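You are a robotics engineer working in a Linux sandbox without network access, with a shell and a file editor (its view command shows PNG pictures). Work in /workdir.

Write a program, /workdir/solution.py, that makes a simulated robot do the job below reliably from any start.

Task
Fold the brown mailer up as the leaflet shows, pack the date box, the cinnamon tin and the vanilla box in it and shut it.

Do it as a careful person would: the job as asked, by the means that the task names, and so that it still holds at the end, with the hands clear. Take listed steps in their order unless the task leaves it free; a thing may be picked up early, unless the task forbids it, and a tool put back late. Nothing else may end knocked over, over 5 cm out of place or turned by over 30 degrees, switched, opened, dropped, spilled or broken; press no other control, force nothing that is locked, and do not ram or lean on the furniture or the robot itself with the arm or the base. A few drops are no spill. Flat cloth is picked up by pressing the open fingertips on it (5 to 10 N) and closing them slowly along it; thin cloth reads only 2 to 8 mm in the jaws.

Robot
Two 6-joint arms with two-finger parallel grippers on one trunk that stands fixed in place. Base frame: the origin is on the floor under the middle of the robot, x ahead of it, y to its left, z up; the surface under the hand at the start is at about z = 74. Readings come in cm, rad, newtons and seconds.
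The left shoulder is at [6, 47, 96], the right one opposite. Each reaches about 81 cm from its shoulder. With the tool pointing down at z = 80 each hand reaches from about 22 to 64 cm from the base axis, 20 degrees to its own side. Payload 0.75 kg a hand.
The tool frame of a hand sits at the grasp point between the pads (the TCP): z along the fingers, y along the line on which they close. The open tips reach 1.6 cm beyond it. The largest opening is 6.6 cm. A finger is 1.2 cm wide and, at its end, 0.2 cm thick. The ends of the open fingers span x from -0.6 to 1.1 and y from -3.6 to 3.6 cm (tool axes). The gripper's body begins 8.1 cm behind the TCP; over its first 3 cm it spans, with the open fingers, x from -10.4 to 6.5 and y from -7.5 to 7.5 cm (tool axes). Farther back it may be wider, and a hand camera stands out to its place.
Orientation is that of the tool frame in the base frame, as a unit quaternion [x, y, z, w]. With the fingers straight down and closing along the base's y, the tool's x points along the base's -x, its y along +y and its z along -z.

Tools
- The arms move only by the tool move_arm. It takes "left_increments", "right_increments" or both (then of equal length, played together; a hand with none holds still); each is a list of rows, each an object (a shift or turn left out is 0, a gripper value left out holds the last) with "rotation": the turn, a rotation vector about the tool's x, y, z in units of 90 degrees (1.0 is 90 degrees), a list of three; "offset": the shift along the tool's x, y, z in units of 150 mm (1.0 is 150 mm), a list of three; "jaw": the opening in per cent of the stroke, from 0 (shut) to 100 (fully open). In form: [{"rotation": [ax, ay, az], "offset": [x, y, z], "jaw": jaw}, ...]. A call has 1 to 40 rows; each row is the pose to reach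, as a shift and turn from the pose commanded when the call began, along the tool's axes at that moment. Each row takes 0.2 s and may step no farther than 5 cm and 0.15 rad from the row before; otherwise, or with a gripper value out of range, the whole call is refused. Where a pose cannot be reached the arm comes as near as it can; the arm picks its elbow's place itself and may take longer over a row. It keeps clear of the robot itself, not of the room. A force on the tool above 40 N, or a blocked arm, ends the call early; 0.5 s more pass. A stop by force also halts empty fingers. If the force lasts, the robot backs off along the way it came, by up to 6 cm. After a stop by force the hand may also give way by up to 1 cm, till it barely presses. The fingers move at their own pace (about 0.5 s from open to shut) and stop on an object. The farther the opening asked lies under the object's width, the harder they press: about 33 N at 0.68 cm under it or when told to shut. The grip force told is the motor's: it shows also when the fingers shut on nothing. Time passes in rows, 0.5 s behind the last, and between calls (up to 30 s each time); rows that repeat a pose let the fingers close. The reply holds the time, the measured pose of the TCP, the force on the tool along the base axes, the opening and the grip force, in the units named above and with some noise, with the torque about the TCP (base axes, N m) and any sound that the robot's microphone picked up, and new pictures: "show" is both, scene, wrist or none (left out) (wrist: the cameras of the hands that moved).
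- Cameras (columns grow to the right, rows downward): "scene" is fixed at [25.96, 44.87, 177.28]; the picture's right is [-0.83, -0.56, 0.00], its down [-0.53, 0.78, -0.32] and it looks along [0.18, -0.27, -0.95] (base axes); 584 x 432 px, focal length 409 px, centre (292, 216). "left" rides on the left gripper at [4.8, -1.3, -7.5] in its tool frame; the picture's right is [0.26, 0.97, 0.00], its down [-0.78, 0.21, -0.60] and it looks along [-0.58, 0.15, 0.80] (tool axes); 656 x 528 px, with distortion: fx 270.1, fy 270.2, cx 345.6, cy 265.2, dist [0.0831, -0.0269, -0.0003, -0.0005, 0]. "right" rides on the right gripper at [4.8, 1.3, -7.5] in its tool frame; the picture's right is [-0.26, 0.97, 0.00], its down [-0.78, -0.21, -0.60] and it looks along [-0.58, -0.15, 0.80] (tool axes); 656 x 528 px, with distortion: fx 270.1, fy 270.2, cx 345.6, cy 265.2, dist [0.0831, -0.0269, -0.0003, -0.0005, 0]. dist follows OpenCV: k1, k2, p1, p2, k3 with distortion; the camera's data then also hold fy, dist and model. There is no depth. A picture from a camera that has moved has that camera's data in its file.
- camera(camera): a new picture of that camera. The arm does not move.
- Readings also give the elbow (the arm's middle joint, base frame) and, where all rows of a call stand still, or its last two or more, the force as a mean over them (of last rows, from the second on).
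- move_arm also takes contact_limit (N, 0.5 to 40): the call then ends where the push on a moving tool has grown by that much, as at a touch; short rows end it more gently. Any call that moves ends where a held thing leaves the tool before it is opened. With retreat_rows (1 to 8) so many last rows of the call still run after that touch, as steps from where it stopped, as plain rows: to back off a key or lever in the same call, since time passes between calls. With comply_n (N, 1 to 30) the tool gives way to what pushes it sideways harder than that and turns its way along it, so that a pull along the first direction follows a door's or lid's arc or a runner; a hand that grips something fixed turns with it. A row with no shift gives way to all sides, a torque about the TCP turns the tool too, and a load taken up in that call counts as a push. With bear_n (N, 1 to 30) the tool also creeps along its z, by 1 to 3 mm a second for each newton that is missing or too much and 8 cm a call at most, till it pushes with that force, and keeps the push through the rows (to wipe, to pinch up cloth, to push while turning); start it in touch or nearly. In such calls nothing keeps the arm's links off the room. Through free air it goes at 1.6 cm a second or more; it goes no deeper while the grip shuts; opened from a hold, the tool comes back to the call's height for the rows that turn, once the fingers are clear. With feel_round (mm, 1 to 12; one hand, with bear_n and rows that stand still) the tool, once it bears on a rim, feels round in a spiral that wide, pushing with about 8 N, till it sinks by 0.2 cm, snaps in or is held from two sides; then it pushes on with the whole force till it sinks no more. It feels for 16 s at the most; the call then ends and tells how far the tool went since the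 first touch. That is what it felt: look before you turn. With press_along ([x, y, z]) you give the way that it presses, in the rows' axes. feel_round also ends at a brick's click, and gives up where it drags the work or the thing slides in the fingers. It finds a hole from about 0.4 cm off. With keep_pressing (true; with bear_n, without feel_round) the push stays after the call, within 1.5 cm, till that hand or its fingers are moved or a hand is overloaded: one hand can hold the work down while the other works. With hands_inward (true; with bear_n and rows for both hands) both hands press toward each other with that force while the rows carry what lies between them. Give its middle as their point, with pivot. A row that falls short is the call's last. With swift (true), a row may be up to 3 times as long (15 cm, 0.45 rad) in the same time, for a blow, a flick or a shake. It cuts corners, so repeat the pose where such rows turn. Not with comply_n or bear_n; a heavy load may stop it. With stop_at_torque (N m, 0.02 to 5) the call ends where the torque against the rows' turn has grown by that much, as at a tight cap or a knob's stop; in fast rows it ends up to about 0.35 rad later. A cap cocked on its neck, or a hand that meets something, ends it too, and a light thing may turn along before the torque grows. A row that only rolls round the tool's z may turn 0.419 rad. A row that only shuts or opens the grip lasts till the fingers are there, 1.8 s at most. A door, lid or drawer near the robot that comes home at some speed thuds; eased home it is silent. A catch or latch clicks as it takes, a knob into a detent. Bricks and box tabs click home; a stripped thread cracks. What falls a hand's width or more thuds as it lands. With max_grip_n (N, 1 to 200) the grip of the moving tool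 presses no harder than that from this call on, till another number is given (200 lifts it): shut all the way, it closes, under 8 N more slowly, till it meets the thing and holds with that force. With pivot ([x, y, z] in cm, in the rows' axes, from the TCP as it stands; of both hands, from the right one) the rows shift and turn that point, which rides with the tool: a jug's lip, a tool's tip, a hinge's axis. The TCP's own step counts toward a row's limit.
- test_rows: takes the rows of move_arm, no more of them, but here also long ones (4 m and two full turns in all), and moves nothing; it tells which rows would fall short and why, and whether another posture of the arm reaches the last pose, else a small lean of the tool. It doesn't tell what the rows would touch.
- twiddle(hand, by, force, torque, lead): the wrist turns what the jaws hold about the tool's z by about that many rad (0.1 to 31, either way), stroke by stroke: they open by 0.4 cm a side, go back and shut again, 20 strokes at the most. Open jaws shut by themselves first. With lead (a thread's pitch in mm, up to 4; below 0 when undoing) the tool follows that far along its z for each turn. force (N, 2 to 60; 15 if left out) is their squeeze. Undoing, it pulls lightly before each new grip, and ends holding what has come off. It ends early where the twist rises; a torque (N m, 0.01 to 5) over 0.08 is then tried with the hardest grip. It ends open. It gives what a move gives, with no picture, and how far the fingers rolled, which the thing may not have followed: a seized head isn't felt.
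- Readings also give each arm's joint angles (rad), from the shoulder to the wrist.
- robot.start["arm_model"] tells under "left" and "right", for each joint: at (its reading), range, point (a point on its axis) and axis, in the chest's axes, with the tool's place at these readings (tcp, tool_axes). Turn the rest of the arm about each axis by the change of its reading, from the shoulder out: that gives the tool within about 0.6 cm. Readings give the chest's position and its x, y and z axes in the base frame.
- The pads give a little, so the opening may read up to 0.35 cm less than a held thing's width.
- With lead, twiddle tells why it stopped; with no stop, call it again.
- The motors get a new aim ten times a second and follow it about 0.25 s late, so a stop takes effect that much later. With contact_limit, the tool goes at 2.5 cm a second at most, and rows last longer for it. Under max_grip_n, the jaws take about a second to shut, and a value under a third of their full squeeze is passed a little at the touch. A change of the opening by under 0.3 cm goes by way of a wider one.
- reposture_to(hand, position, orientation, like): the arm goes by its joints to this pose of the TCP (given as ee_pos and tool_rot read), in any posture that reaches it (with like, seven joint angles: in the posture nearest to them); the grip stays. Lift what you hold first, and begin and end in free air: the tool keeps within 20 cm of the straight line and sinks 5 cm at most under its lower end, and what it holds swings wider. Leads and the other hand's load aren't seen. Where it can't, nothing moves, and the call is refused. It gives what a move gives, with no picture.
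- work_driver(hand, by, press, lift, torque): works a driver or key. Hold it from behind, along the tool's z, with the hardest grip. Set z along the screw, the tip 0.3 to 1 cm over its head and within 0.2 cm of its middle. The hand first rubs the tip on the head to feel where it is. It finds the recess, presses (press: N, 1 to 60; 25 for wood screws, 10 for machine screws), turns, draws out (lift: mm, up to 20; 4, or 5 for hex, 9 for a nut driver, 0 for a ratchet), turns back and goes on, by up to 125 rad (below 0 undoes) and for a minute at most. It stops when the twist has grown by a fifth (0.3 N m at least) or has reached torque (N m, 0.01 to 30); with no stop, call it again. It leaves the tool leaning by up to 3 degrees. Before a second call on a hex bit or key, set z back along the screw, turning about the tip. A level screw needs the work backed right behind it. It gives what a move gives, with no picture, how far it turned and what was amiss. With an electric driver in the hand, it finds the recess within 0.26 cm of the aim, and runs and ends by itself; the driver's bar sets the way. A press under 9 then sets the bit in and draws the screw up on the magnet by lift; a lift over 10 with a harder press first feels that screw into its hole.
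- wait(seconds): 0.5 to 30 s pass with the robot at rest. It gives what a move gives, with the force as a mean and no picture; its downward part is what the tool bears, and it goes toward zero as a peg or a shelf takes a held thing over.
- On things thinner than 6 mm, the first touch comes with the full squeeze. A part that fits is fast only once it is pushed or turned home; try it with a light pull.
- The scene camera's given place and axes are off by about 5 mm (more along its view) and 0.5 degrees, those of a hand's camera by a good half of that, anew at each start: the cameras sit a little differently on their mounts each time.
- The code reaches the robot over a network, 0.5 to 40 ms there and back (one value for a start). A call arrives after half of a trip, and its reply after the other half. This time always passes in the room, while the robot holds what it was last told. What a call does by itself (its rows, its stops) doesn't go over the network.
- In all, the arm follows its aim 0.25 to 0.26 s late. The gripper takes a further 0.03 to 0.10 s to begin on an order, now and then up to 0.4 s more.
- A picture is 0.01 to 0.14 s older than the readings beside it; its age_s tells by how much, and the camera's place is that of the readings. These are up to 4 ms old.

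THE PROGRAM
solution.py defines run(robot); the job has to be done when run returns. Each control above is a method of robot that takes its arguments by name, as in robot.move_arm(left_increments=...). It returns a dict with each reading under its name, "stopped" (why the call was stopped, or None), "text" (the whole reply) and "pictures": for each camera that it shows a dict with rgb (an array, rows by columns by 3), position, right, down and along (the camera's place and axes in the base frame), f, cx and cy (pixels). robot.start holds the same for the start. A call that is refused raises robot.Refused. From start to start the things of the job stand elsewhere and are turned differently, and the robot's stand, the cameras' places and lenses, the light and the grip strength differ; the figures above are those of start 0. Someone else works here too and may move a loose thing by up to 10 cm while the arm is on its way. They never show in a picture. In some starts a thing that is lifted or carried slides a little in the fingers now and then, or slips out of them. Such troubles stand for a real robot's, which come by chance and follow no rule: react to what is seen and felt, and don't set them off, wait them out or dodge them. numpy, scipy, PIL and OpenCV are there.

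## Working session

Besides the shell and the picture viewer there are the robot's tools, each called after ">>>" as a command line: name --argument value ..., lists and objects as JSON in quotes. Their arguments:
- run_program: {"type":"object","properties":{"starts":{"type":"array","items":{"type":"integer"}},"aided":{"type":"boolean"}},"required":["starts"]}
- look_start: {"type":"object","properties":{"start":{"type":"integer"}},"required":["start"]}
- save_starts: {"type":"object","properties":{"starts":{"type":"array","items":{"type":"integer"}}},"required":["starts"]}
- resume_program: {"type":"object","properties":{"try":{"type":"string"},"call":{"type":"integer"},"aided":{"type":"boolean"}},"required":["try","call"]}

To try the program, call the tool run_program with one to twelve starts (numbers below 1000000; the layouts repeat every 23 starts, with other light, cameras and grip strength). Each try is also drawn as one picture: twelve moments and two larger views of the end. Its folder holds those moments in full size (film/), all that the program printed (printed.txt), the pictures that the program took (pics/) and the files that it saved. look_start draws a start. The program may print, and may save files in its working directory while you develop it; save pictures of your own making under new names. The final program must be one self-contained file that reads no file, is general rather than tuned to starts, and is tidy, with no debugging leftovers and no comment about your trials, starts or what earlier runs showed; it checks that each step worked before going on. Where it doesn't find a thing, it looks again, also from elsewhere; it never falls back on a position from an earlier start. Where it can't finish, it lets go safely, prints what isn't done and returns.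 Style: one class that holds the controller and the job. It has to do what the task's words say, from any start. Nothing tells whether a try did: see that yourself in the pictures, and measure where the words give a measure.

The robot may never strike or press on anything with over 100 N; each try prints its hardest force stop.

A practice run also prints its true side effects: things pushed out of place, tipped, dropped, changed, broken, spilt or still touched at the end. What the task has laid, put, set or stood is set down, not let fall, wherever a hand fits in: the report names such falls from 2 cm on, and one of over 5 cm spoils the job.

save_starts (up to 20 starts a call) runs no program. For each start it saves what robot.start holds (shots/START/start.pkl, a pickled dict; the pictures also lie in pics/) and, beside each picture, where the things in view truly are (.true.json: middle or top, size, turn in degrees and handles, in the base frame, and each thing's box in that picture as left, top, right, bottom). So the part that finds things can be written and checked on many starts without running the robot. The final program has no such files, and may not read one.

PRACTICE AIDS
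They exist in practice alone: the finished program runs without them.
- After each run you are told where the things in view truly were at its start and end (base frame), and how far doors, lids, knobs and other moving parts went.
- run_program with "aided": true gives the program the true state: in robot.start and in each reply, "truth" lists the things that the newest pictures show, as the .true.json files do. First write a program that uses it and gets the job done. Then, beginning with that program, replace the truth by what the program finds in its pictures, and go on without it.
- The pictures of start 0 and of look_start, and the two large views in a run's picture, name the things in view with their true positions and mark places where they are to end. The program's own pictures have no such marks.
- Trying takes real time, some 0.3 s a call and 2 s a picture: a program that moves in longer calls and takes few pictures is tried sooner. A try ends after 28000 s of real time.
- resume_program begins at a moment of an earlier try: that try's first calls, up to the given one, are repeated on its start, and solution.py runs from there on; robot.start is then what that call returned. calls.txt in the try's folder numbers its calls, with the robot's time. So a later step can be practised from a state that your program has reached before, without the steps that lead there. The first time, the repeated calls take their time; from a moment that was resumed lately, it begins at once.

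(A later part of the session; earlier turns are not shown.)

>>> run_program --starts '[115,116,118,119,120,121,122,123,125,126,128,134]' --aided true

```text
start 115: the program ran to its end; ended at 916 s after 498 calls; force stops 0; side effects: none; picture: runs/083_start115/film.png
truly, at the start (base frame, cm): brown mailer middle [35.3, 30.4, 74.1], turned -91.0 degrees; date box middle [36.7, -4.6, 76.4], turned -166.0 degrees; brown mailer inside top [35.7, 30.4, 74.3], turned -91.0 degrees; cinnamon tin middle [39.3, -12.7, 76.4], turned -162.0 degrees; vanilla box middle [41.6, -20.0, 76.4], turned -159.0 degrees; brown mailer back wall middle [45.2, 30.3, 74.1], turned to -0.0 degrees (shut 90.0, open 0.0); brown mailer left back ear middle [45.2, 43.0, 74.1], turned to 0.0 degrees (shut 90.0, open 0.0); brown mailer lid middle [54.8, 30.1, 74.1], turned to -0.0 degrees (shut 90.0, open 0.0); brown mailer left lid wing middle [54.9, 42.1, 74.1], turned to 0.0 degrees (shut 90.0, open 0.0); brown mailer left outer wall middle [35.5, 44.4, 74.1], turned to 0.0 degrees (shut 90.0, open 0.0); brown mailer left wall top middle [35.6, 48.4, 74.1], turned to 0.0 degrees (shut 90.0, open 0.0); brown mailer right back ear middle [44.8, 17.5, 74.1], turned to 0.0 degrees (shut 90.0, open 0.0); brown mailer right lid wing middle [54.6, 18.2, 74.1], turned to 0.0 degrees (shut 90.0, open 0.0); brown mailer left inner wall middle [35.6, 52.3, 74.1], turned to 0.0 degrees (shut 90.0, open 0.0); brown mailer tuck flap middle [64.1, 30.0, 74.1], turned to -0.0 degrees (shut 90.0, open 0.0); brown mailer front wall middle [25.6, 30.5, 74.1], turned to 0.0 degrees (shut 90.0, open 0.0)
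truly, at the end (base frame, cm): brown mailer middle [32.7, 12.0, 74.1], turned -3.0 degrees; date box middle [32.2, 11.6, 75.1], turned -94.0 degrees; brown mailer inside top [32.7, 12.4, 74.3], turned -3.0 degrees; cinnamon tin middle [32.3, 11.7, 76.8], turned -93.0 degrees; vanilla box middle [32.1, 10.9, 78.4], turned 177.0 degrees; red napkin middle [60.3, 76.2, 77.5]
truly, parts that move: brown mailer back wall turns from 90 (shut) to 0 (open) degrees: -0 at the start, -0.5 to 94.2 on the way, 91.1 at the end; brown mailer left back ear turns from 90 (shut) to 0 (open) degrees: 0 at the start, -66.4 to 155.1 on the way, 89.6 at the end; brown mailer lid turns from 90 (shut) to 0 (open) degrees: -0 at the start, -5.7 to 91.2 on the way, 91.2 at the end; brown mailer left lid wing turns from 90 (shut) to 0 (open) degrees: 0 at the start, 0 to 152.6 on the way, 90.8 at the end; brown mailer left outer wall turns from 90 (shut) to 0 (open) degrees: 0 at the start, -0.5 to 90.4 on the way, 89.7 at the end; brown mailer left wall top turns from 90 (shut) to 0 (open) degrees: 0 at the start, 0 to 98.5 on the way, 81.6 at the end; brown mailer right back ear turns from 90 (shut) to 0 (open) degrees: 0 at the start, -72.7 to 147.8 on the way, 89.6 at the end; brown mailer right lid wing turns from 90 (shut) to 0 (open) degrees: 0 at the start, 0 to 146.1 on the way, 89.2 at the end
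The mailer is folded, packed and shut.

start 116: the program ran to its end; ended at 882 s after 483 calls; force stops 0; side effects: none; picture: runs/083_start116/film.png
truly, at the start (base frame, cm): brown mailer middle [34.6, 19.7, 74.1], turned -80.0 degrees; date box middle [52.7, -15.7, 76.4], turned 149.0 degrees; brown mailer inside top [35.0, 19.8, 74.3], turned -80.0 degrees; cinnamon tin middle [48.8, -23.3, 76.4], turned 153.0 degrees; vanilla box middle [45.2, -30.1, 76.4], turned 156.0 degrees; goods board middle [49.0, -22.8, 74.8], turned 152.0 degrees; brown mailer front wall middle [25.0, 18.0, 74.1], turned to 0.0 degrees (shut 90.0, open 0.0); brown mailer right outer wall middle [37.1, 6.0, 74.1], turned to -0.0 degrees (shut 90.0, open 0.0); brown mailer right front ear middle [27.4, 5.4, 74.1], turned to -0.0 degrees (shut 90.0, open 0.0); brown mailer back wall middle [44.2, 21.5, 74.1], turned to -0.0 degrees (shut 90.0, open 0.0); brown mailer right inner wall middle [38.5, -1.8, 74.1], turned to 0.0 degrees (shut 90.0, open 0.0); brown mailer right wall top middle [37.8, 2.0, 74.1], turned to 0.0 degrees (shut 90.0, open 0.0); brown mailer right back ear middle [46.4, 8.9, 74.1], turned to 0.0 degrees (shut 90.0, open 0.0); brown mailer left front ear middle [22.8, 30.5, 74.1], turned to -0.0 degrees (shut 90.0, open 0.0); brown mailer left outer wall middle [32.0, 33.5, 74.1], turned to 0.0 degrees (shut 90.0, open 0.0); brown mailer left back ear middle [41.8, 34.0, 74.1], turned to 0.0 degrees (shut 90.0, open 0.0)
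truly, at the end (base frame, cm): brown mailer middle [33.9, 12.1, 74.1], turned -2.0 degrees; date box middle [33.7, 12.1, 75.1], turned -93.0 degrees; brown mailer inside top [33.9, 12.5, 74.3], turned -2.0 degrees; cinnamon tin middle [33.5, 12.0, 76.8], turned 89.0 degrees; vanilla box middle [33.6, 11.9, 78.4], turned -2.0 degrees; red napkin middle [65.3, 66.3, 77.5]
truly, parts that move: brown mailer front wall turns from 90 (shut) to 0 (open) degrees: 0 at the start, 0 to 91.2 on the way, 89.3 at the end; brown mailer right outer wall turns from 90 (shut) to 0 (open) degrees: -0 at the start, -6.4 to 90.4 on the way, 89.7 at the end; brown mailer right front ear turns from 90 (shut) to 0 (open) degrees: -0 at the start, -0 to 153.9 on the way, 89.6 at the end; brown mailer back wall turns from 90 (shut) to 0 (open) degrees: -0 at the start, -0 to 93.3 on the way, 91.1 at the end; brown mailer right inner wall turns from 90 (shut) to 0 (open) degrees: 0 at the start, -0.8 to 104.4 on the way, 98.7 at the end; brown mailer right wall top turns from 90 (shut) to 0 (open) degrees: 0 at the start, -1.1 to 98.7 on the way, 80.7 at the end; brown mailer right back ear turns from 90 (shut) to 0 (open) degrees: 0 at the start, -73.1 to 150.7 on the way, 89.6 at the end; brown mailer left front ear turns from 90 (shut) to 0 (open) degrees: -0 at the start, -0 to 157.5 on the way, 89.6 at the end
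The mailer is folded, packed and shut.

start 118: the program ran to its end; ended at 961 s after 510 calls; force stops 0; side effects: none; picture: runs/083_start118/film.png
truly, at the start (base frame, cm): brown mailer middle [27.9, 23.3, 74.1], turned -86.0 degrees; date box middle [44.2, -33.7, 76.4], turned -3.0 degrees; brown mailer inside top [28.3, 23.3, 74.3], turned -86.0 degrees; cinnamon tin middle [44.2, -25.2, 76.4], turned 0.0 degrees; vanilla box middle [44.2, -17.5, 76.4], turned 3.0 degrees; goods board middle [44.2, -25.7, 74.8], turned 0.0 degrees; brown mailer right outer wall middle [28.8, 9.3, 74.1], turned to 0.0 degrees (shut 90.0, open 0.0); brown mailer right back ear middle [38.3, 11.2, 74.1], turned to 0.0 degrees (shut 90.0, open 0.0); brown mailer back wall middle [37.7, 23.9, 74.1], turned to -0.0 degrees (shut 90.0, open 0.0); brown mailer right wall top middle [29.0, 5.3, 74.1], turned to 0.0 degrees (shut 90.0, open 0.0); brown mailer right front ear middle [19.0, 9.9, 74.1], turned to -0.0 degrees (shut 90.0, open 0.0); brown mailer right inner wall middle [29.3, 1.4, 74.1], turned to 0.0 degrees (shut 90.0, open 0.0); brown mailer front wall middle [18.1, 22.6, 74.1], turned to 0.0 degrees (shut 90.0, open 0.0); brown mailer right lid wing middle [48.0, 12.6, 74.1], turned to 0.0 degrees (shut 90.0, open 0.0); brown mailer lid middle [47.3, 24.5, 74.1], turned to -0.0 degrees (shut 90.0, open 0.0); brown mailer left back ear middle [36.7, 36.6, 74.1], turned to 0.0 degrees (shut 90.0, open 0.0)
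truly, at the end (base frame, cm): brown mailer middle [33.3, 11.7, 74.1], turned -3.0 degrees; date box middle [33.0, 12.3, 75.1], turned -93.0 degrees; brown mailer inside top [33.3, 12.1, 74.3], turned -3.0 degrees; cinnamon tin middle [33.1, 12.3, 76.8], turned -94.0 degrees; vanilla box middle [32.8, 11.9, 78.4], turned -3.0 degrees; red napkin middle [55.3, 66.2, 77.5]; blue tea towel middle [60.7, 69.4, 75.9]; linen basket middle [62.7, 67.3, 77.2], turned 0.0 degrees; green dish cloth middle [68.9, 67.7, 77.2]
truly, parts that move: brown mailer right outer wall turns from 90 (shut) to 0 (open) degrees: 0 at the start, -6.9 to 90.4 on the way, 89.7 at the end; brown mailer right back ear turns from 90 (shut) to 0 (open) degrees: 0 at the start, -74.8 to 149.3 on the way, 89.6 at the end; brown mailer back wall turns from 90 (shut) to 0 (open) degrees: -0 at the start, -0.5 to 92.8 on the way, 91.1 at the end; brown mailer right wall top turns from 90 (shut) to 0 (open) degrees: 0 at the start, -1.2 to 98.4 on the way, 81.8 at the end; brown mailer right front ear turns from 90 (shut) to 0 (open) degrees: -0 at the start, -0 to 152.7 on the way, 89.6 at the end; brown mailer right inner wall turns from 90 (shut) to 0 (open) degrees: 0 at the start, -0.9 to 104.4 on the way, 97.6 at the end; brown mailer front wall turns from 90 (shut) to 0 (open) degrees: 0 at the start, 0 to 91.3 on the way, 89.3 at the end; brown mailer right lid wing turns from 90 (shut) to 0 (open) degrees: 0 at the start, 0 to 154.3 on the way, 92 at the end
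!! [299] t=555 the right wall locked: the right flap is not raised (lock_side>raise_flap)
The mailer is folded, packed and shut.

start 119: the program ran to its end; ended at 745 s after 386 calls; force stops 0; side effects: kit box is still touched; kit box front is still touched; kit box left inner is still touched; picture: runs/083_start119/film.png
truly, at the start (base frame, cm): brown mailer middle [30.7, 14.4, 74.1], turned -74.0 degrees; date box middle [40.5, -32.4, 76.4], turned -62.0 degrees; brown mailer inside top [31.1, 14.5, 74.3], turned -74.0 degrees; cinnamon tin middle [47.8, -28.0, 76.4], turned -59.0 degrees; vanilla box middle [54.3, -24.0, 76.4], turned -56.0 degrees; goods board middle [47.3, -28.2, 74.8], turned -59.0 degrees; brown mailer right inner wall middle [36.6, -6.7, 74.1], turned to 0.0 degrees (shut 90.0, open 0.0); brown mailer back wall middle [40.2, 17.1, 74.1], turned to -0.0 degrees (shut 90.0, open 0.0); brown mailer right outer wall middle [34.5, 0.9, 74.1], turned to 0.0 degrees (shut 90.0, open 0.0); brown mailer right wall top middle [35.6, -2.9, 74.1], turned to 0.0 degrees (shut 90.0, open 0.0); brown mailer right back ear middle [43.5, 4.7, 74.1], turned to 0.0 degrees (shut 90.0, open 0.0); brown mailer front wall middle [21.3, 11.8, 74.1], turned to 0.0 degrees (shut 90.0, open 0.0); brown mailer right front ear middle [24.9, -0.5, 74.1], turned to -0.0 degrees (shut 90.0, open 0.0); brown mailer lid middle [49.5, 19.7, 74.1], turned to -0.0 degrees (shut 90.0, open 0.0); brown mailer left outer wall middle [26.9, 27.9, 74.1], turned to 0.0 degrees (shut 90.0, open 0.0); brown mailer left back ear middle [36.6, 29.3, 74.1], turned to 0.0 degrees (shut 90.0, open 0.0)
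truly, at the end (base frame, cm): brown mailer middle [33.8, 14.0, 74.6], turned 64.0 degrees; date box middle [40.5, -32.4, 76.4], turned -62.0 degrees; brown mailer inside top [33.4, 14.2, 74.7], turned 64.0 degrees; cinnamon tin middle [47.8, -28.0, 76.4], turned -59.0 degrees; vanilla box middle [54.3, -24.0, 76.4], turned -56.0 degrees; brown mailer front wall middle [39.3, 11.3, 78.6], turned to 86.4 degrees (shut 90.0, open 0.0); brown mailer left front ear middle [32.5, 3.5, 78.4], turned to 89.5 degrees (shut 90.0, open 0.0); brown mailer left inner wall middle [29.4, 5.4, 78.3], turned to 98.8 degrees (shut 90.0, open 0.0); brown mailer left outer wall middle [29.1, 4.7, 78.2], turned to 89.7 degrees (shut 90.0, open 0.0); brown mailer left wall top middle [29.0, 5.1, 81.9], turned to 80.6 degrees (shut 90.0, open 0.0); brown mailer left back ear middle [25.8, 6.7, 78.1], turned to 89.5 degrees (shut 90.0, open 0.0); brown mailer back wall middle [27.7, 16.9, 77.8], turned to 83.7 degrees (shut 90.0, open 0.0); brown mailer right front ear middle [41.2, 21.5, 78.6], turned to 89.5 degrees (shut 90.0, open 0.0); brown mailer right inner wall middle [37.8, 22.8, 78.5], turned to 99.0 degrees (shut 90.0, open 0.0); brown mailer right outer wall middle [38.1, 23.4, 78.4], turned to 89.7 degrees (shut 90.0, open 0.0); brown mailer right wall top middle [37.7, 23.2, 82.0], turned to 80.4 degrees (shut 90.0, open 0.0)
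truly, parts that move: brown mailer right inner wall turns from 90 (shut) to 0 (open) degrees: 0 at the start, -0.7 to 107.3 on the way, 99 at the end; brown mailer back wall turns from 90 (shut) to 0 (open) degrees: -0 at the start, -0.1 to 158.4 on the way, 83.7 at the end; brown mailer right outer wall turns from 90 (shut) to 0 (open) degrees: 0 at the start, -5.4 to 90.4 on the way, 89.7 at the end; brown mailer right wall top turns from 90 (shut) to 0 (open) degrees: 0 at the start, -1 to 95.4 on the way, 80.4 at the end; brown mailer right back ear turns from 90 (shut) to 0 (open) degrees: 0 at the start, -72.5 to 146.1 on the way, 89.5 at the end; brown mailer front wall turns from 90 (shut) to 0 (open) degrees: 0 at the start, 0 to 91.2 on the way, 86.4 at the end; brown mailer right front ear turns from 90 (shut) to 0 (open) degrees: -0 at the start, -0 to 155.5 on the way, 89.5 at the end; brown mailer lid turns from 90 (shut) to 0 (open) degrees: -0 at the start, -6.4 to 1.5 on the way, -1.7 at the end
!! [310] t=596 the right wing folded: the right wing is not folded in (fold_wing)
!! [329] t=633 the right wing folded: the right wing is not folded in (fold_wing)
!! [348] t=670 the right wing folded: the right wing is not folded in (fold_wing)
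!! [367] t=708 the right wing folded: the right wing is not folded in (fold_wing)
!! [386] t=745 the right wing folded: the right wing is not folded in (fold_wing)
enough

start 120: the program ran to its end; ended at 950 s after 503 calls; force stops 0; side effects: none; picture: runs/083_start120/film.png
truly, at the start (base frame, cm): brown mailer middle [36.3, 28.6, 74.1], turned -66.0 degrees; date box middle [59.5, -12.3, 76.4], turned 81.0 degrees; brown mailer inside top [36.7, 28.8, 74.3], turned -66.0 degrees; cinnamon tin middle [51.0, -11.5, 76.4], turned 84.0 degrees; vanilla box middle [43.4, -10.7, 76.4], turned 87.0 degrees; brown mailer back wall middle [45.3, 32.5, 74.1], turned to -0.0 degrees (shut 90.0, open 0.0); brown mailer lid middle [54.2, 36.4, 74.1], turned to -0.0 degrees (shut 90.0, open 0.0); brown mailer left back ear middle [40.1, 44.2, 74.1], turned to 0.0 degrees (shut 90.0, open 0.0); brown mailer left lid wing middle [49.4, 47.3, 74.1], turned to 0.0 degrees (shut 90.0, open 0.0); brown mailer right back ear middle [50.3, 20.8, 74.1], turned to 0.0 degrees (shut 90.0, open 0.0); brown mailer right lid wing middle [58.9, 25.4, 74.1], turned to 0.0 degrees (shut 90.0, open 0.0); brown mailer tuck flap middle [62.7, 40.1, 74.1], turned to -0.0 degrees (shut 90.0, open 0.0); brown mailer left outer wall middle [30.7, 41.4, 74.1], turned to 0.0 degrees (shut 90.0, open 0.0); brown mailer right outer wall middle [41.9, 15.8, 74.1], turned to 0.0 degrees (shut 90.0, open 0.0); brown mailer left wall top middle [29.1, 45.1, 74.1], turned to 0.0 degrees (shut 90.0, open 0.0); brown mailer front wall middle [27.4, 24.7, 74.1], turned to 0.0 degrees (shut 90.0, open 0.0)
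truly, at the end (base frame, cm): brown mailer middle [33.8, 12.2, 74.1], turned -3.0 degrees; date box middle [33.6, 11.8, 75.1], turned 86.0 degrees; brown mailer inside top [33.8, 12.6, 74.3], turned -3.0 degrees; cinnamon tin middle [33.7, 11.8, 76.8], turned 87.0 degrees; vanilla box middle [33.3, 11.8, 78.4], turned -3.0 degrees; red napkin middle [60.3, 71.2, 77.5]; blue tea towel middle [65.7, 74.4, 75.9]
truly, parts that move: brown mailer back wall turns from 90 (shut) to 0 (open) degrees: -0 at the start, -0 to 160.7 on the way, 91.1 at the end; brown mailer lid turns from 90 (shut) to 0 (open) degrees: -0 at the start, -5.8 to 91.2 on the way, 91.2 at the end; brown mailer left back ear turns from 90 (shut) to 0 (open) degrees: 0 at the start, -66.8 to 150 on the way, 89.6 at the end; brown mailer left lid wing turns from 90 (shut) to 0 (open) degrees: 0 at the start, 0 to 148.7 on the way, 89.2 at the end; brown mailer right back ear turns from 90 (shut) to 0 (open) degrees: 0 at the start, -73.2 to 149.8 on the way, 89.6 at the end; brown mailer right lid wing turns from 90 (shut) to 0 (open) degrees: 0 at the start, 0 to 146 on the way, 89.2 at the end; brown mailer tuck flap turns from 90 (shut) to 0 (open) degrees: -0 at the start, -0.9 to 120.7 on the way, 88.5 at the end; brown mailer left outer wall turns from 90 (shut) to 0 (open) degrees: 0 at the start, -0.5 to 90.4 on the way, 89.7 at the end
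!! [415] t=777 the vanilla box packed: the right arm was stopped on its way (pack>set_down>travel>swing)
The mailer is folded, packed and shut.

start 121: the program ran to its end; ended at 936 s after 507 calls; force stops 0; side effects: none; picture: runs/083_start121/film.png
truly, at the start (base frame, cm): brown mailer middle [40.2, 24.0, 74.1], turned -69.0 degrees; date box middle [46.9, -15.6, 76.4], turned 92.0 degrees; brown mailer inside top [40.6, 24.2, 74.3], turned -69.0 degrees; cinnamon tin middle [38.4, -16.4, 76.4], turned 96.0 degrees; vanilla box middle [30.8, -17.1, 76.4], turned 99.0 degrees; goods board middle [38.9, -16.4, 74.8], turned 95.0 degrees; brown mailer right front ear middle [35.7, 8.7, 74.1], turned to -0.0 degrees (shut 90.0, open 0.0); brown mailer right inner wall middle [48.0, 3.5, 74.1], turned to 0.0 degrees (shut 90.0, open 0.0); brown mailer front wall middle [31.1, 20.5, 74.1], turned to 0.0 degrees (shut 90.0, open 0.0); brown mailer right wall top middle [46.6, 7.2, 74.1], turned to 0.0 degrees (shut 90.0, open 0.0); brown mailer right outer wall middle [45.2, 10.9, 74.1], turned to 0.0 degrees (shut 90.0, open 0.0); brown mailer left front ear middle [26.6, 32.5, 74.1], turned to -0.0 degrees (shut 90.0, open 0.0); brown mailer left outer wall middle [35.2, 37.1, 74.1], turned to 0.0 degrees (shut 90.0, open 0.0); brown mailer right back ear middle [53.8, 15.5, 74.1], turned to 0.0 degrees (shut 90.0, open 0.0); brown mailer back wall middle [49.4, 27.5, 74.1], turned to -0.0 degrees (shut 90.0, open 0.0); brown mailer left wall top middle [33.8, 40.8, 74.1], turned to 0.0 degrees (shut 90.0, open 0.0)
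truly, at the end (base frame, cm): brown mailer middle [32.8, 11.9, 74.1], turned -3.0 degrees; date box middle [32.8, 11.9, 75.1], turned 87.0 degrees; brown mailer inside top [32.8, 12.3, 74.3], turned -3.0 degrees; cinnamon tin middle [32.8, 12.0, 76.8], turned 86.0 degrees; vanilla box middle [32.7, 11.7, 78.4], turned -3.0 degrees; red napkin middle [65.3, 66.2, 77.5]
truly, parts that move: brown mailer right front ear turns from 90 (shut) to 0 (open) degrees: -0 at the start, -0 to 152.3 on the way, 89.6 at the end; brown mailer right inner wall turns from 90 (shut) to 0 (open) degrees: 0 at the start, -0.7 to 109.6 on the way, 99 at the end; brown mailer front wall turns from 90 (shut) to 0 (open) degrees: 0 at the start, 0 to 91.4 on the way, 89.3 at the end; brown mailer right wall top turns from 90 (shut) to 0 (open) degrees: 0 at the start, -1 to 98.2 on the way, 80.3 at the end; brown mailer right outer wall turns from 90 (shut) to 0 (open) degrees: 0 at the start, -5.1 to 90.4 on the way, 89.7 at the end; brown mailer left front ear turns from 90 (shut) to 0 (open) degrees: -0 at the start, -0 to 158.4 on the way, 89.6 at the end; brown mailer left outer wall turns from 90 (shut) to 0 (open) degrees: 0 at the start, -0.3 to 90.4 on the way, 89.7 at the end; brown mailer right back ear turns from 90 (shut) to 0 (open) degrees: 0 at the start, -71.9 to 147.7 on the way, 89.6 at the end
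!! [400] t=739 the vanilla box packed: stopped in row 7 (right hand): the held thing left the tool; the commanded pose is now the (pack>take)
!! [419] t=763 the vanilla box packed: the vanilla box is not in the hand (pack>take)
The mailer is folded, packed and shut.

start 122: the program ran to its end; ended at 905 s after 481 calls; force stops 0; side effects: none; picture: runs/083_start122/film.png
truly, at the start (base frame, cm): brown mailer middle [27.4, 32.5, 74.1], turned -93.0 degrees; date box middle [42.8, -5.3, 76.4], turned 164.0 degrees; brown mailer inside top [27.8, 32.4, 74.3], turned -93.0 degrees; cinnamon tin middle [40.9, -13.6, 76.4], turned 167.0 degrees; vanilla box middle [39.2, -21.1, 76.4], turned 170.0 degrees; goods board middle [41.0, -13.1, 74.8], turned 167.0 degrees; brown mailer back wall middle [37.2, 32.0, 74.1], turned to -0.0 degrees (shut 90.0, open 0.0); brown mailer left back ear middle [37.7, 44.8, 74.1], turned to 0.0 degrees (shut 90.0, open 0.0); brown mailer right inner wall middle [26.4, 10.6, 74.1], turned to 0.0 degrees (shut 90.0, open 0.0); brown mailer lid middle [46.8, 31.6, 74.1], turned to -0.0 degrees (shut 90.0, open 0.0); brown mailer left lid wing middle [47.4, 43.5, 74.1], turned to 0.0 degrees (shut 90.0, open 0.0); brown mailer left outer wall middle [28.1, 46.5, 74.1], turned to 0.0 degrees (shut 90.0, open 0.0); brown mailer right wall top middle [26.6, 14.5, 74.1], turned to 0.0 degrees (shut 90.0, open 0.0); brown mailer right back ear middle [36.5, 19.3, 74.1], turned to 0.0 degrees (shut 90.0, open 0.0); brown mailer left wall top middle [28.2, 50.4, 74.1], turned to 0.0 degrees (shut 90.0, open 0.0); brown mailer right lid wing middle [46.3, 19.6, 74.1], turned to 0.0 degrees (shut 90.0, open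 0.0)
truly, at the end (base frame, cm): brown mailer middle [33.5, 11.2, 74.1], turned -1.0 degrees; date box middle [33.3, 11.2, 75.1], turned -92.0 degrees; brown mailer inside top [33.5, 11.6, 74.3], turned -1.0 degrees; cinnamon tin middle [33.3, 11.0, 76.8], turned 89.0 degrees; vanilla box middle [33.2, 10.6, 78.4], turned -1.0 degrees; red napkin middle [60.3, 76.2, 77.5]
truly, parts that move: brown mailer back wall turns from 90 (shut) to 0 (open) degrees: -0 at the start, -1 to 92.6 on the way, 91.1 at the end; brown mailer left back ear turns from 90 (shut) to 0 (open) degrees: 0 at the start, -66.5 to 147.8 on the way, 89.6 at the end; brown mailer right inner wall turns from 90 (shut) to 0 (open) degrees: 0 at the start, -0.6 to 107.5 on the way, 98.5 at the end; brown mailer lid turns from 90 (shut) to 0 (open) degrees: -0 at the start, -6.3 to 91.2 on the way, 91.2 at the end; brown mailer left lid wing turns from 90 (shut) to 0 (open) degrees: 0 at the start, 0 to 144.1 on the way, 89.2 at the end; brown mailer left outer wall turns from 90 (shut) to 0 (open) degrees: 0 at the start, -0.2 to 90.4 on the way, 89.7 at the end; brown mailer right wall top turns from 90 (shut) to 0 (open) degrees: 0 at the start, -1 to 98.4 on the way, 80.9 at the end; brown mailer right back ear turns from 90 (shut) to 0 (open) degrees: 0 at the start, -73.3 to 149.4 on the way, 89.6 at the end
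!! [396] t=742 the vanilla box packed: the vanilla box has been moved (pack>take)
The mailer is folded, packed and shut.

start 123: the program ran to its end; ended at 937 s after 507 calls; force stops 0; side effects: none; picture: runs/083_start123/film.png
truly, at the start (base frame, cm): brown mailer middle [32.4, 17.5, 74.1], turned -90.0 degrees; date box middle [42.5, -25.0, 76.4], turned -128.0 degrees; brown mailer inside top [32.8, 17.5, 74.3], turned -90.0 degrees; cinnamon tin middle [49.5, -29.8, 76.4], turned -124.0 degrees; vanilla box middle [55.9, -34.1, 76.4], turned -121.0 degrees; brown mailer right outer wall middle [32.5, 3.5, 74.1], turned to 0.0 degrees (shut 90.0, open 0.0); brown mailer right back ear middle [42.1, 4.8, 74.1], turned to 0.0 degrees (shut 90.0, open 0.0); brown mailer right wall top middle [32.5, -0.5, 74.1], turned to 0.0 degrees (shut 90.0, open 0.0); brown mailer back wall middle [42.2, 17.6, 74.1], turned to -0.0 degrees (shut 90.0, open 0.0); brown mailer right front ear middle [22.8, 4.7, 74.1], turned to 0.0 degrees (shut 90.0, open 0.0); brown mailer front wall middle [22.6, 17.5, 74.1], turned to 0.0 degrees (shut 90.0, open 0.0); brown mailer right inner wall middle [32.5, -4.4, 74.1], turned to 0.0 degrees (shut 90.0, open 0.0); brown mailer right lid wing middle [51.9, 5.7, 74.1], turned to 0.0 degrees (shut 90.0, open 0.0); brown mailer lid middle [51.8, 17.7, 74.1], turned to -0.0 degrees (shut 90.0, open 0.0); goods board middle [49.1, -29.5, 74.8], turned -124.0 degrees; brown mailer left outer wall middle [32.3, 31.5, 74.1], turned to 0.0 degrees (shut 90.0, open 0.0)
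truly, at the end (base frame, cm): brown mailer middle [33.4, 11.6, 74.1], turned -3.0 degrees; date box middle [33.3, 12.0, 75.1], turned -92.0 degrees; brown mailer inside top [33.4, 12.0, 74.3], turned -3.0 degrees; cinnamon tin middle [33.4, 11.8, 76.8], turned -93.0 degrees; vanilla box middle [33.1, 11.2, 78.4], turned 178.0 degrees; red napkin middle [65.3, 61.3, 77.5]; goods board middle [49.1, -29.5, 74.8], turned -124.0 degrees
truly, parts that move: brown mailer right outer wall turns from 90 (shut) to 0 (open) degrees: 0 at the start, -5.9 to 90.4 on the way, 89.7 at the end; brown mailer right back ear turns from 90 (shut) to 0 (open) degrees: 0 at the start, -73.9 to 147.7 on the way, 89.6 at the end; brown mailer right wall top turns from 90 (shut) to 0 (open) degrees: 0 at the start, -1.1 to 98.5 on the way, 80.8 at the end; brown mailer back wall turns from 90 (shut) to 0 (open) degrees: -0 at the start, -0.2 to 95.5 on the way, 91.1 at the end; brown mailer right front ear turns from 90 (shut) to 0 (open) degrees: 0 at the start, 0 to 156.5 on the way, 89.6 at the end; brown mailer front wall turns from 90 (shut) to 0 (open) degrees: 0 at the start, -0.2 to 91.2 on the way, 89.3 at the end; brown mailer right inner wall turns from 90 (shut) to 0 (open) degrees: 0 at the start, -0.8 to 109.4 on the way, 98.5 at the end; brown mailer right lid wing turns from 90 (shut) to 0 (open) degrees: 0 at the start, 0 to 150.5 on the way, 89.5 at the end
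!! [217] t=377 the left wall locked: the left wall is not locked (lock_side>roll_side)
The mailer is folded, packed and shut.

start 125: the program ran to its end; ended at 893 s after 495 calls; force stops 0; side effects: none; picture: runs/083_start125/film.png
truly, at the start (base frame, cm): brown mailer middle [44.5, 27.1, 74.1], turned -57.0 degrees; date box middle [48.1, -24.2, 76.4], turned 55.0 degrees; brown mailer inside top [44.8, 27.3, 74.3], turned -57.0 degrees; cinnamon tin middle [40.8, -19.8, 76.4], turned 59.0 degrees; vanilla box middle [34.3, -15.8, 76.4], turned 62.0 degrees; brown mailer front wall middle [36.3, 21.7, 74.1], turned to 0.0 degrees (shut 90.0, open 0.0); brown mailer right front ear middle [43.4, 11.1, 74.1], turned to -0.0 degrees (shut 90.0, open 0.0); brown mailer right outer wall middle [52.2, 15.4, 74.1], turned to 0.0 degrees (shut 90.0, open 0.0); brown mailer right wall top middle [54.4, 12.1, 74.1], turned to 0.0 degrees (shut 90.0, open 0.0); brown mailer left front ear middle [29.4, 32.4, 74.1], turned to -0.0 degrees (shut 90.0, open 0.0); brown mailer right inner wall middle [56.5, 8.8, 74.1], turned to 0.0 degrees (shut 90.0, open 0.0); brown mailer back wall middle [52.7, 32.5, 74.1], turned to -0.0 degrees (shut 90.0, open 0.0); brown mailer right back ear middle [59.6, 21.8, 74.1], turned to 0.0 degrees (shut 90.0, open 0.0); brown mailer left outer wall middle [36.8, 38.8, 74.1], turned to 0.0 degrees (shut 90.0, open 0.0); brown mailer left wall top middle [34.6, 42.1, 74.1], turned to 0.0 degrees (shut 90.0, open 0.0); brown mailer left back ear middle [45.6, 43.1, 74.1], turned to 0.0 degrees (shut 90.0, open 0.0)
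truly, at the end (base frame, cm): brown mailer middle [33.2, 11.4, 74.1], turned -3.0 degrees; date box middle [32.9, 11.6, 75.1], turned 87.0 degrees; brown mailer inside top [33.2, 11.8, 74.3], turned -3.0 degrees; cinnamon tin middle [32.9, 11.7, 76.8], turned 87.0 degrees; vanilla box middle [33.0, 10.9, 78.4], turned -3.0 degrees; red napkin middle [65.3, 71.2, 77.5]
truly, parts that move: brown mailer front wall turns from 90 (shut) to 0 (open) degrees: 0 at the start, 0 to 90.8 on the way, 89.3 at the end; brown mailer right front ear turns from 90 (shut) to 0 (open) degrees: -0 at the start, -0 to 152.7 on the way, 89.6 at the end; brown mailer right outer wall turns from 90 (shut) to 0 (open) degrees: 0 at the start, -5.9 to 90.4 on the way, 89.7 at the end; brown mailer right wall top turns from 90 (shut) to 0 (open) degrees: 0 at the start, -1 to 98.2 on the way, 81 at the end; brown mailer left front ear turns from 90 (shut) to 0 (open) degrees: -0 at the start, -0 to 159.7 on the way, 89.6 at the end; brown mailer right inner wall turns from 90 (shut) to 0 (open) degrees: 0 at the start, -0.7 to 102.6 on the way, 98.4 at the end; brown mailer back wall turns from 90 (shut) to 0 (open) degrees: -0 at the start, -0.5 to 92.7 on the way, 91.1 at the end; brown mailer right back ear turns from 90 (shut) to 0 (open) degrees: 0 at the start, -73.3 to 152.5 on the way, 89.6 at the end
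The mailer is folded, packed and shut.

start 126: the program ran to its end; ended at 996 s after 534 calls; force stops 0; side effects: none; picture: runs/083_start126/film.png
truly, at the start (base frame, cm): brown mailer middle [32.0, 24.9, 74.1], turned -60.0 degrees; date box middle [36.3, -14.5, 76.4], turned -120.0 degrees; brown mailer inside top [32.4, 25.1, 74.3], turned -60.0 degrees; cinnamon tin middle [43.8, -18.3, 76.4], turned -117.0 degrees; vanilla box middle [50.7, -21.8, 76.4], turned -114.0 degrees; goods board middle [43.4, -18.1, 74.8], turned -117.0 degrees; brown mailer right inner wall middle [42.9, 5.9, 74.1], turned to 0.0 degrees (shut 90.0, open 0.0); brown mailer right outer wall middle [38.9, 12.8, 74.1], turned to 0.0 degrees (shut 90.0, open 0.0); brown mailer back wall middle [40.6, 29.8, 74.1], turned to -0.0 degrees (shut 90.0, open 0.0); brown mailer right back ear middle [46.7, 18.6, 74.1], turned to 0.0 degrees (shut 90.0, open 0.0); brown mailer front wall middle [23.5, 20.1, 74.1], turned to 0.0 degrees (shut 90.0, open 0.0); brown mailer right wall top middle [40.9, 9.3, 74.1], turned to 0.0 degrees (shut 90.0, open 0.0); brown mailer right front ear middle [29.9, 9.1, 74.1], turned to -0.0 degrees (shut 90.0, open 0.0); brown mailer lid middle [48.9, 34.5, 74.1], turned to -0.0 degrees (shut 90.0, open 0.0); brown mailer right lid wing middle [54.8, 24.2, 74.1], turned to 0.0 degrees (shut 90.0, open 0.0); brown mailer left outer wall middle [25.1, 37.1, 74.1], turned to 0.0 degrees (shut 90.0, open 0.0)
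truly, at the end (base frame, cm): brown mailer middle [33.0, 11.9, 74.1], turned -6.0 degrees; date box middle [32.9, 12.6, 75.1], turned -96.0 degrees; brown mailer inside top [33.0, 12.3, 74.3], turned -6.0 degrees; cinnamon tin middle [32.8, 11.9, 76.8], turned -96.0 degrees; vanilla box middle [33.0, 12.3, 78.4], turned 174.0 degrees; red napkin middle [55.3, 71.2, 77.5]; blue tea towel middle [60.7, 74.4, 75.9]; linen basket middle [62.7, 72.3, 77.2], turned 0.0 degrees
truly, parts that move: brown mailer right inner wall turns from 90 (shut) to 0 (open) degrees: 0 at the start, -0.8 to 102.5 on the way, 97.9 at the end; brown mailer right outer wall turns from 90 (shut) to 0 (open) degrees: 0 at the start, -6.6 to 90.4 on the way, 89.7 at the end; brown mailer back wall turns from 90 (shut) to 0 (open) degrees: -0 at the start, -0.5 to 92.5 on the way, 91 at the end; brown mailer right back ear turns from 90 (shut) to 0 (open) degrees: 0 at the start, -73.8 to 150.5 on the way, 89.6 at the end; brown mailer front wall turns from 90 (shut) to 0 (open) degrees: 0 at the start, -0.1 to 90.8 on the way, 89.1 at the end; brown mailer right wall top turns from 90 (shut) to 0 (open) degrees: 0 at the start, -1 to 98.5 on the way, 81.4 at the end; brown mailer right front ear turns from 90 (shut) to 0 (open) degrees: -0 at the start, -0 to 152.7 on the way, 89.6 at the end; brown mailer lid turns from 90 (shut) to 0 (open) degrees: -0 at the start, -6.5 to 91.2 on the way, 91.2 at the end
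!! [349] t=672 the left wing folded: the left wing is not folded in (fold_wing)
!! [421] t=788 the cinnamon tin packed: the cinnamon tin is not in the hand (pack>take)
The mailer is folded, packed and shut.

start 128: the program ran to its end; ended at 957 s after 529 calls; force stops 0; side effects: none; picture: runs/083_start128/film.png
truly, at the start (base frame, cm): brown mailer middle [38.0, 10.7, 74.1], turned -59.0 degrees; date box middle [46.3, -38.8, 76.4], turned 73.0 degrees; brown mailer inside top [38.4, 10.9, 74.3], turned -59.0 degrees; cinnamon tin middle [38.0, -36.8, 76.4], turned 76.0 degrees; vanilla box middle [30.5, -34.9, 76.4], turned 79.0 degrees; brown mailer front wall middle [29.7, 5.6, 74.1], turned to 0.0 degrees (shut 90.0, open 0.0); goods board middle [38.5, -36.9, 74.8], turned 76.0 degrees; brown mailer right front ear middle [36.4, -5.2, 74.1], turned to -0.0 degrees (shut 90.0, open 0.0); brown mailer right outer wall middle [45.3, -1.3, 74.1], turned to 0.0 degrees (shut 90.0, open 0.0); brown mailer right wall top middle [47.3, -4.7, 74.1], turned to 0.0 degrees (shut 90.0, open 0.0); brown mailer back wall middle [46.4, 15.8, 74.1], turned to -0.0 degrees (shut 90.0, open 0.0); brown mailer left front ear middle [23.2, 16.6, 74.1], turned to -0.0 degrees (shut 90.0, open 0.0); brown mailer right back ear middle [52.9, 4.8, 74.1], turned to 0.0 degrees (shut 90.0, open 0.0); brown mailer right inner wall middle [49.4, -8.1, 74.1], turned to 0.0 degrees (shut 90.0, open 0.0); brown mailer left outer wall middle [30.8, 22.7, 74.1], turned to 0.0 degrees (shut 90.0, open 0.0); brown mailer left wall top middle [28.7, 26.1, 74.1], turned to 0.0 degrees (shut 90.0, open 0.0)
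truly, at the end (base frame, cm): brown mailer middle [33.7, 11.8, 74.1], turned -3.0 degrees; date box middle [33.7, 11.3, 75.1], turned 86.0 degrees; brown mailer inside top [33.7, 12.2, 74.3], turned -3.0 degrees; cinnamon tin middle [33.6, 11.5, 76.8], turned 88.0 degrees; vanilla box middle [33.6, 10.9, 78.4], turned -2.0 degrees; goods board middle [38.5, -36.9, 74.8], turned 76.0 degrees; red napkin middle [65.3, 56.2, 77.5]
truly, parts that move: brown mailer front wall turns from 90 (shut) to 0 (open) degrees: 0 at the start, -0.1 to 91.2 on the way, 89.3 at the end; brown mailer right front ear turns from 90 (shut) to 0 (open) degrees: -0 at the start, -0 to 149.9 on the way, 89.6 at the end; brown mailer right outer wall turns from 90 (shut) to 0 (open) degrees: 0 at the start, -4.8 to 90.4 on the way, 89.7 at the end; brown mailer right wall top turns from 90 (shut) to 0 (open) degrees: 0 at the start, -1 to 98.8 on the way, 83.5 at the end; brown mailer back wall turns from 90 (shut) to 0 (open) degrees: -0 at the start, -0.2 to 158.5 on the way, 91.1 at the end; brown mailer left front ear turns from 90 (shut) to 0 (open) degrees: -0 at the start, -0 to 162.2 on the way, 89.6 at the end; brown mailer right back ear turns from 90 (shut) to 0 (open) degrees: 0 at the start, -72.2 to 151.7 on the way, 89.6 at the end; brown mailer right inner wall turns from 90 (shut) to 0 (open) degrees: 0 at the start, -1 to 100.2 on the way, 95.9 at the end
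!! [162] t=232 the left wall locked: the left arm has no clear way (lock_side>raise_front>rock_back>fetch>park>approach>travel)
The mailer is folded, packed and shut.

start 134: the program ran to its end; ended at 979 s after 524 calls; force stops 0; side effects: none; picture: runs/083_start134/film.png
truly, at the start (base frame, cm): brown mailer middle [37.5, 28.7, 74.1], turned -90.0 degrees; date box middle [44.6, -7.0, 76.4], turned 172.0 degrees; brown mailer inside top [37.9, 28.7, 74.3], turned -90.0 degrees; cinnamon tin middle [43.9, -15.5, 76.4], turned 175.0 degrees; vanilla box middle [43.3, -23.2, 76.4], turned 179.0 degrees; brown mailer back wall middle [47.4, 28.6, 74.1], turned to -0.0 degrees (shut 90.0, open 0.0); brown mailer right outer wall middle [37.4, 14.7, 74.1], turned to 0.0 degrees (shut 90.0, open 0.0); brown mailer front wall middle [27.8, 28.7, 74.1], turned to 0.0 degrees (shut 90.0, open 0.0); brown mailer right back ear middle [47.1, 15.8, 74.1], turned to 0.0 degrees (shut 90.0, open 0.0); brown mailer right front ear middle [27.8, 16.0, 74.1], turned to 0.0 degrees (shut 90.0, open 0.0); brown mailer right wall top middle [37.4, 10.7, 74.1], turned to 0.0 degrees (shut 90.0, open 0.0); brown mailer left outer wall middle [37.6, 42.7, 74.1], turned to 0.0 degrees (shut 90.0, open 0.0); brown mailer left back ear middle [47.3, 41.3, 74.1], turned to 0.0 degrees (shut 90.0, open 0.0); brown mailer lid middle [57.0, 28.5, 74.1], turned to -0.0 degrees (shut 90.0, open 0.0); brown mailer right inner wall middle [37.4, 6.7, 74.1], turned to 0.0 degrees (shut 90.0, open 0.0); brown mailer left front ear middle [28.0, 41.5, 74.1], turned to -0.0 degrees (shut 90.0, open 0.0)
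truly, at the end (base frame, cm): brown mailer middle [33.3, 10.0, 74.1], turned -1.0 degrees; date box middle [33.2, 10.5, 75.1], turned -91.0 degrees; brown mailer inside top [33.3, 10.4, 74.3], turned -1.0 degrees; cinnamon tin middle [33.1, 10.1, 76.8], turned 89.0 degrees; vanilla box middle [33.2, 9.6, 78.4], turned -1.0 degrees
truly, parts that move: brown mailer back wall turns from 90 (shut) to 0 (open) degrees: -0 at the start, -0.2 to 160.4 on the way, 91.1 at the end; brown mailer right outer wall turns from 90 (shut) to 0 (open) degrees: 0 at the start, -7.3 to 90.3 on the way, 89.7 at the end; brown mailer front wall turns from 90 (shut) to 0 (open) degrees: 0 at the start, 0 to 90.6 on the way, 89.3 at the end; brown mailer right back ear turns from 90 (shut) to 0 (open) degrees: 0 at the start, -72.5 to 149.8 on the way, 89.6 at the end; brown mailer right front ear turns from 90 (shut) to 0 (open) degrees: 0 at the start, 0 to 151.5 on the way, 89.6 at the end; brown mailer right wall top turns from 90 (shut) to 0 (open) degrees: 0 at the start, -1.1 to 98.3 on the way, 80.6 at the end; brown mailer left outer wall turns from 90 (shut) to 0 (open) degrees: 0 at the start, -0.3 to 90.4 on the way, 89.7 at the end; brown mailer left back ear turns from 90 (shut) to 0 (open) degrees: 0 at the start, -65.5 to 148.7 on the way, 89.6 at the end
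!! [458] t=835 the lid shut: the mailer has been moved (shut_lid>tuck_flap>begin>confirm)
!! [480] t=876 the lid shut: the mailer has been moved (shut_lid>tuck_flap>begin>confirm)
The mailer is folded, packed and shut.
```

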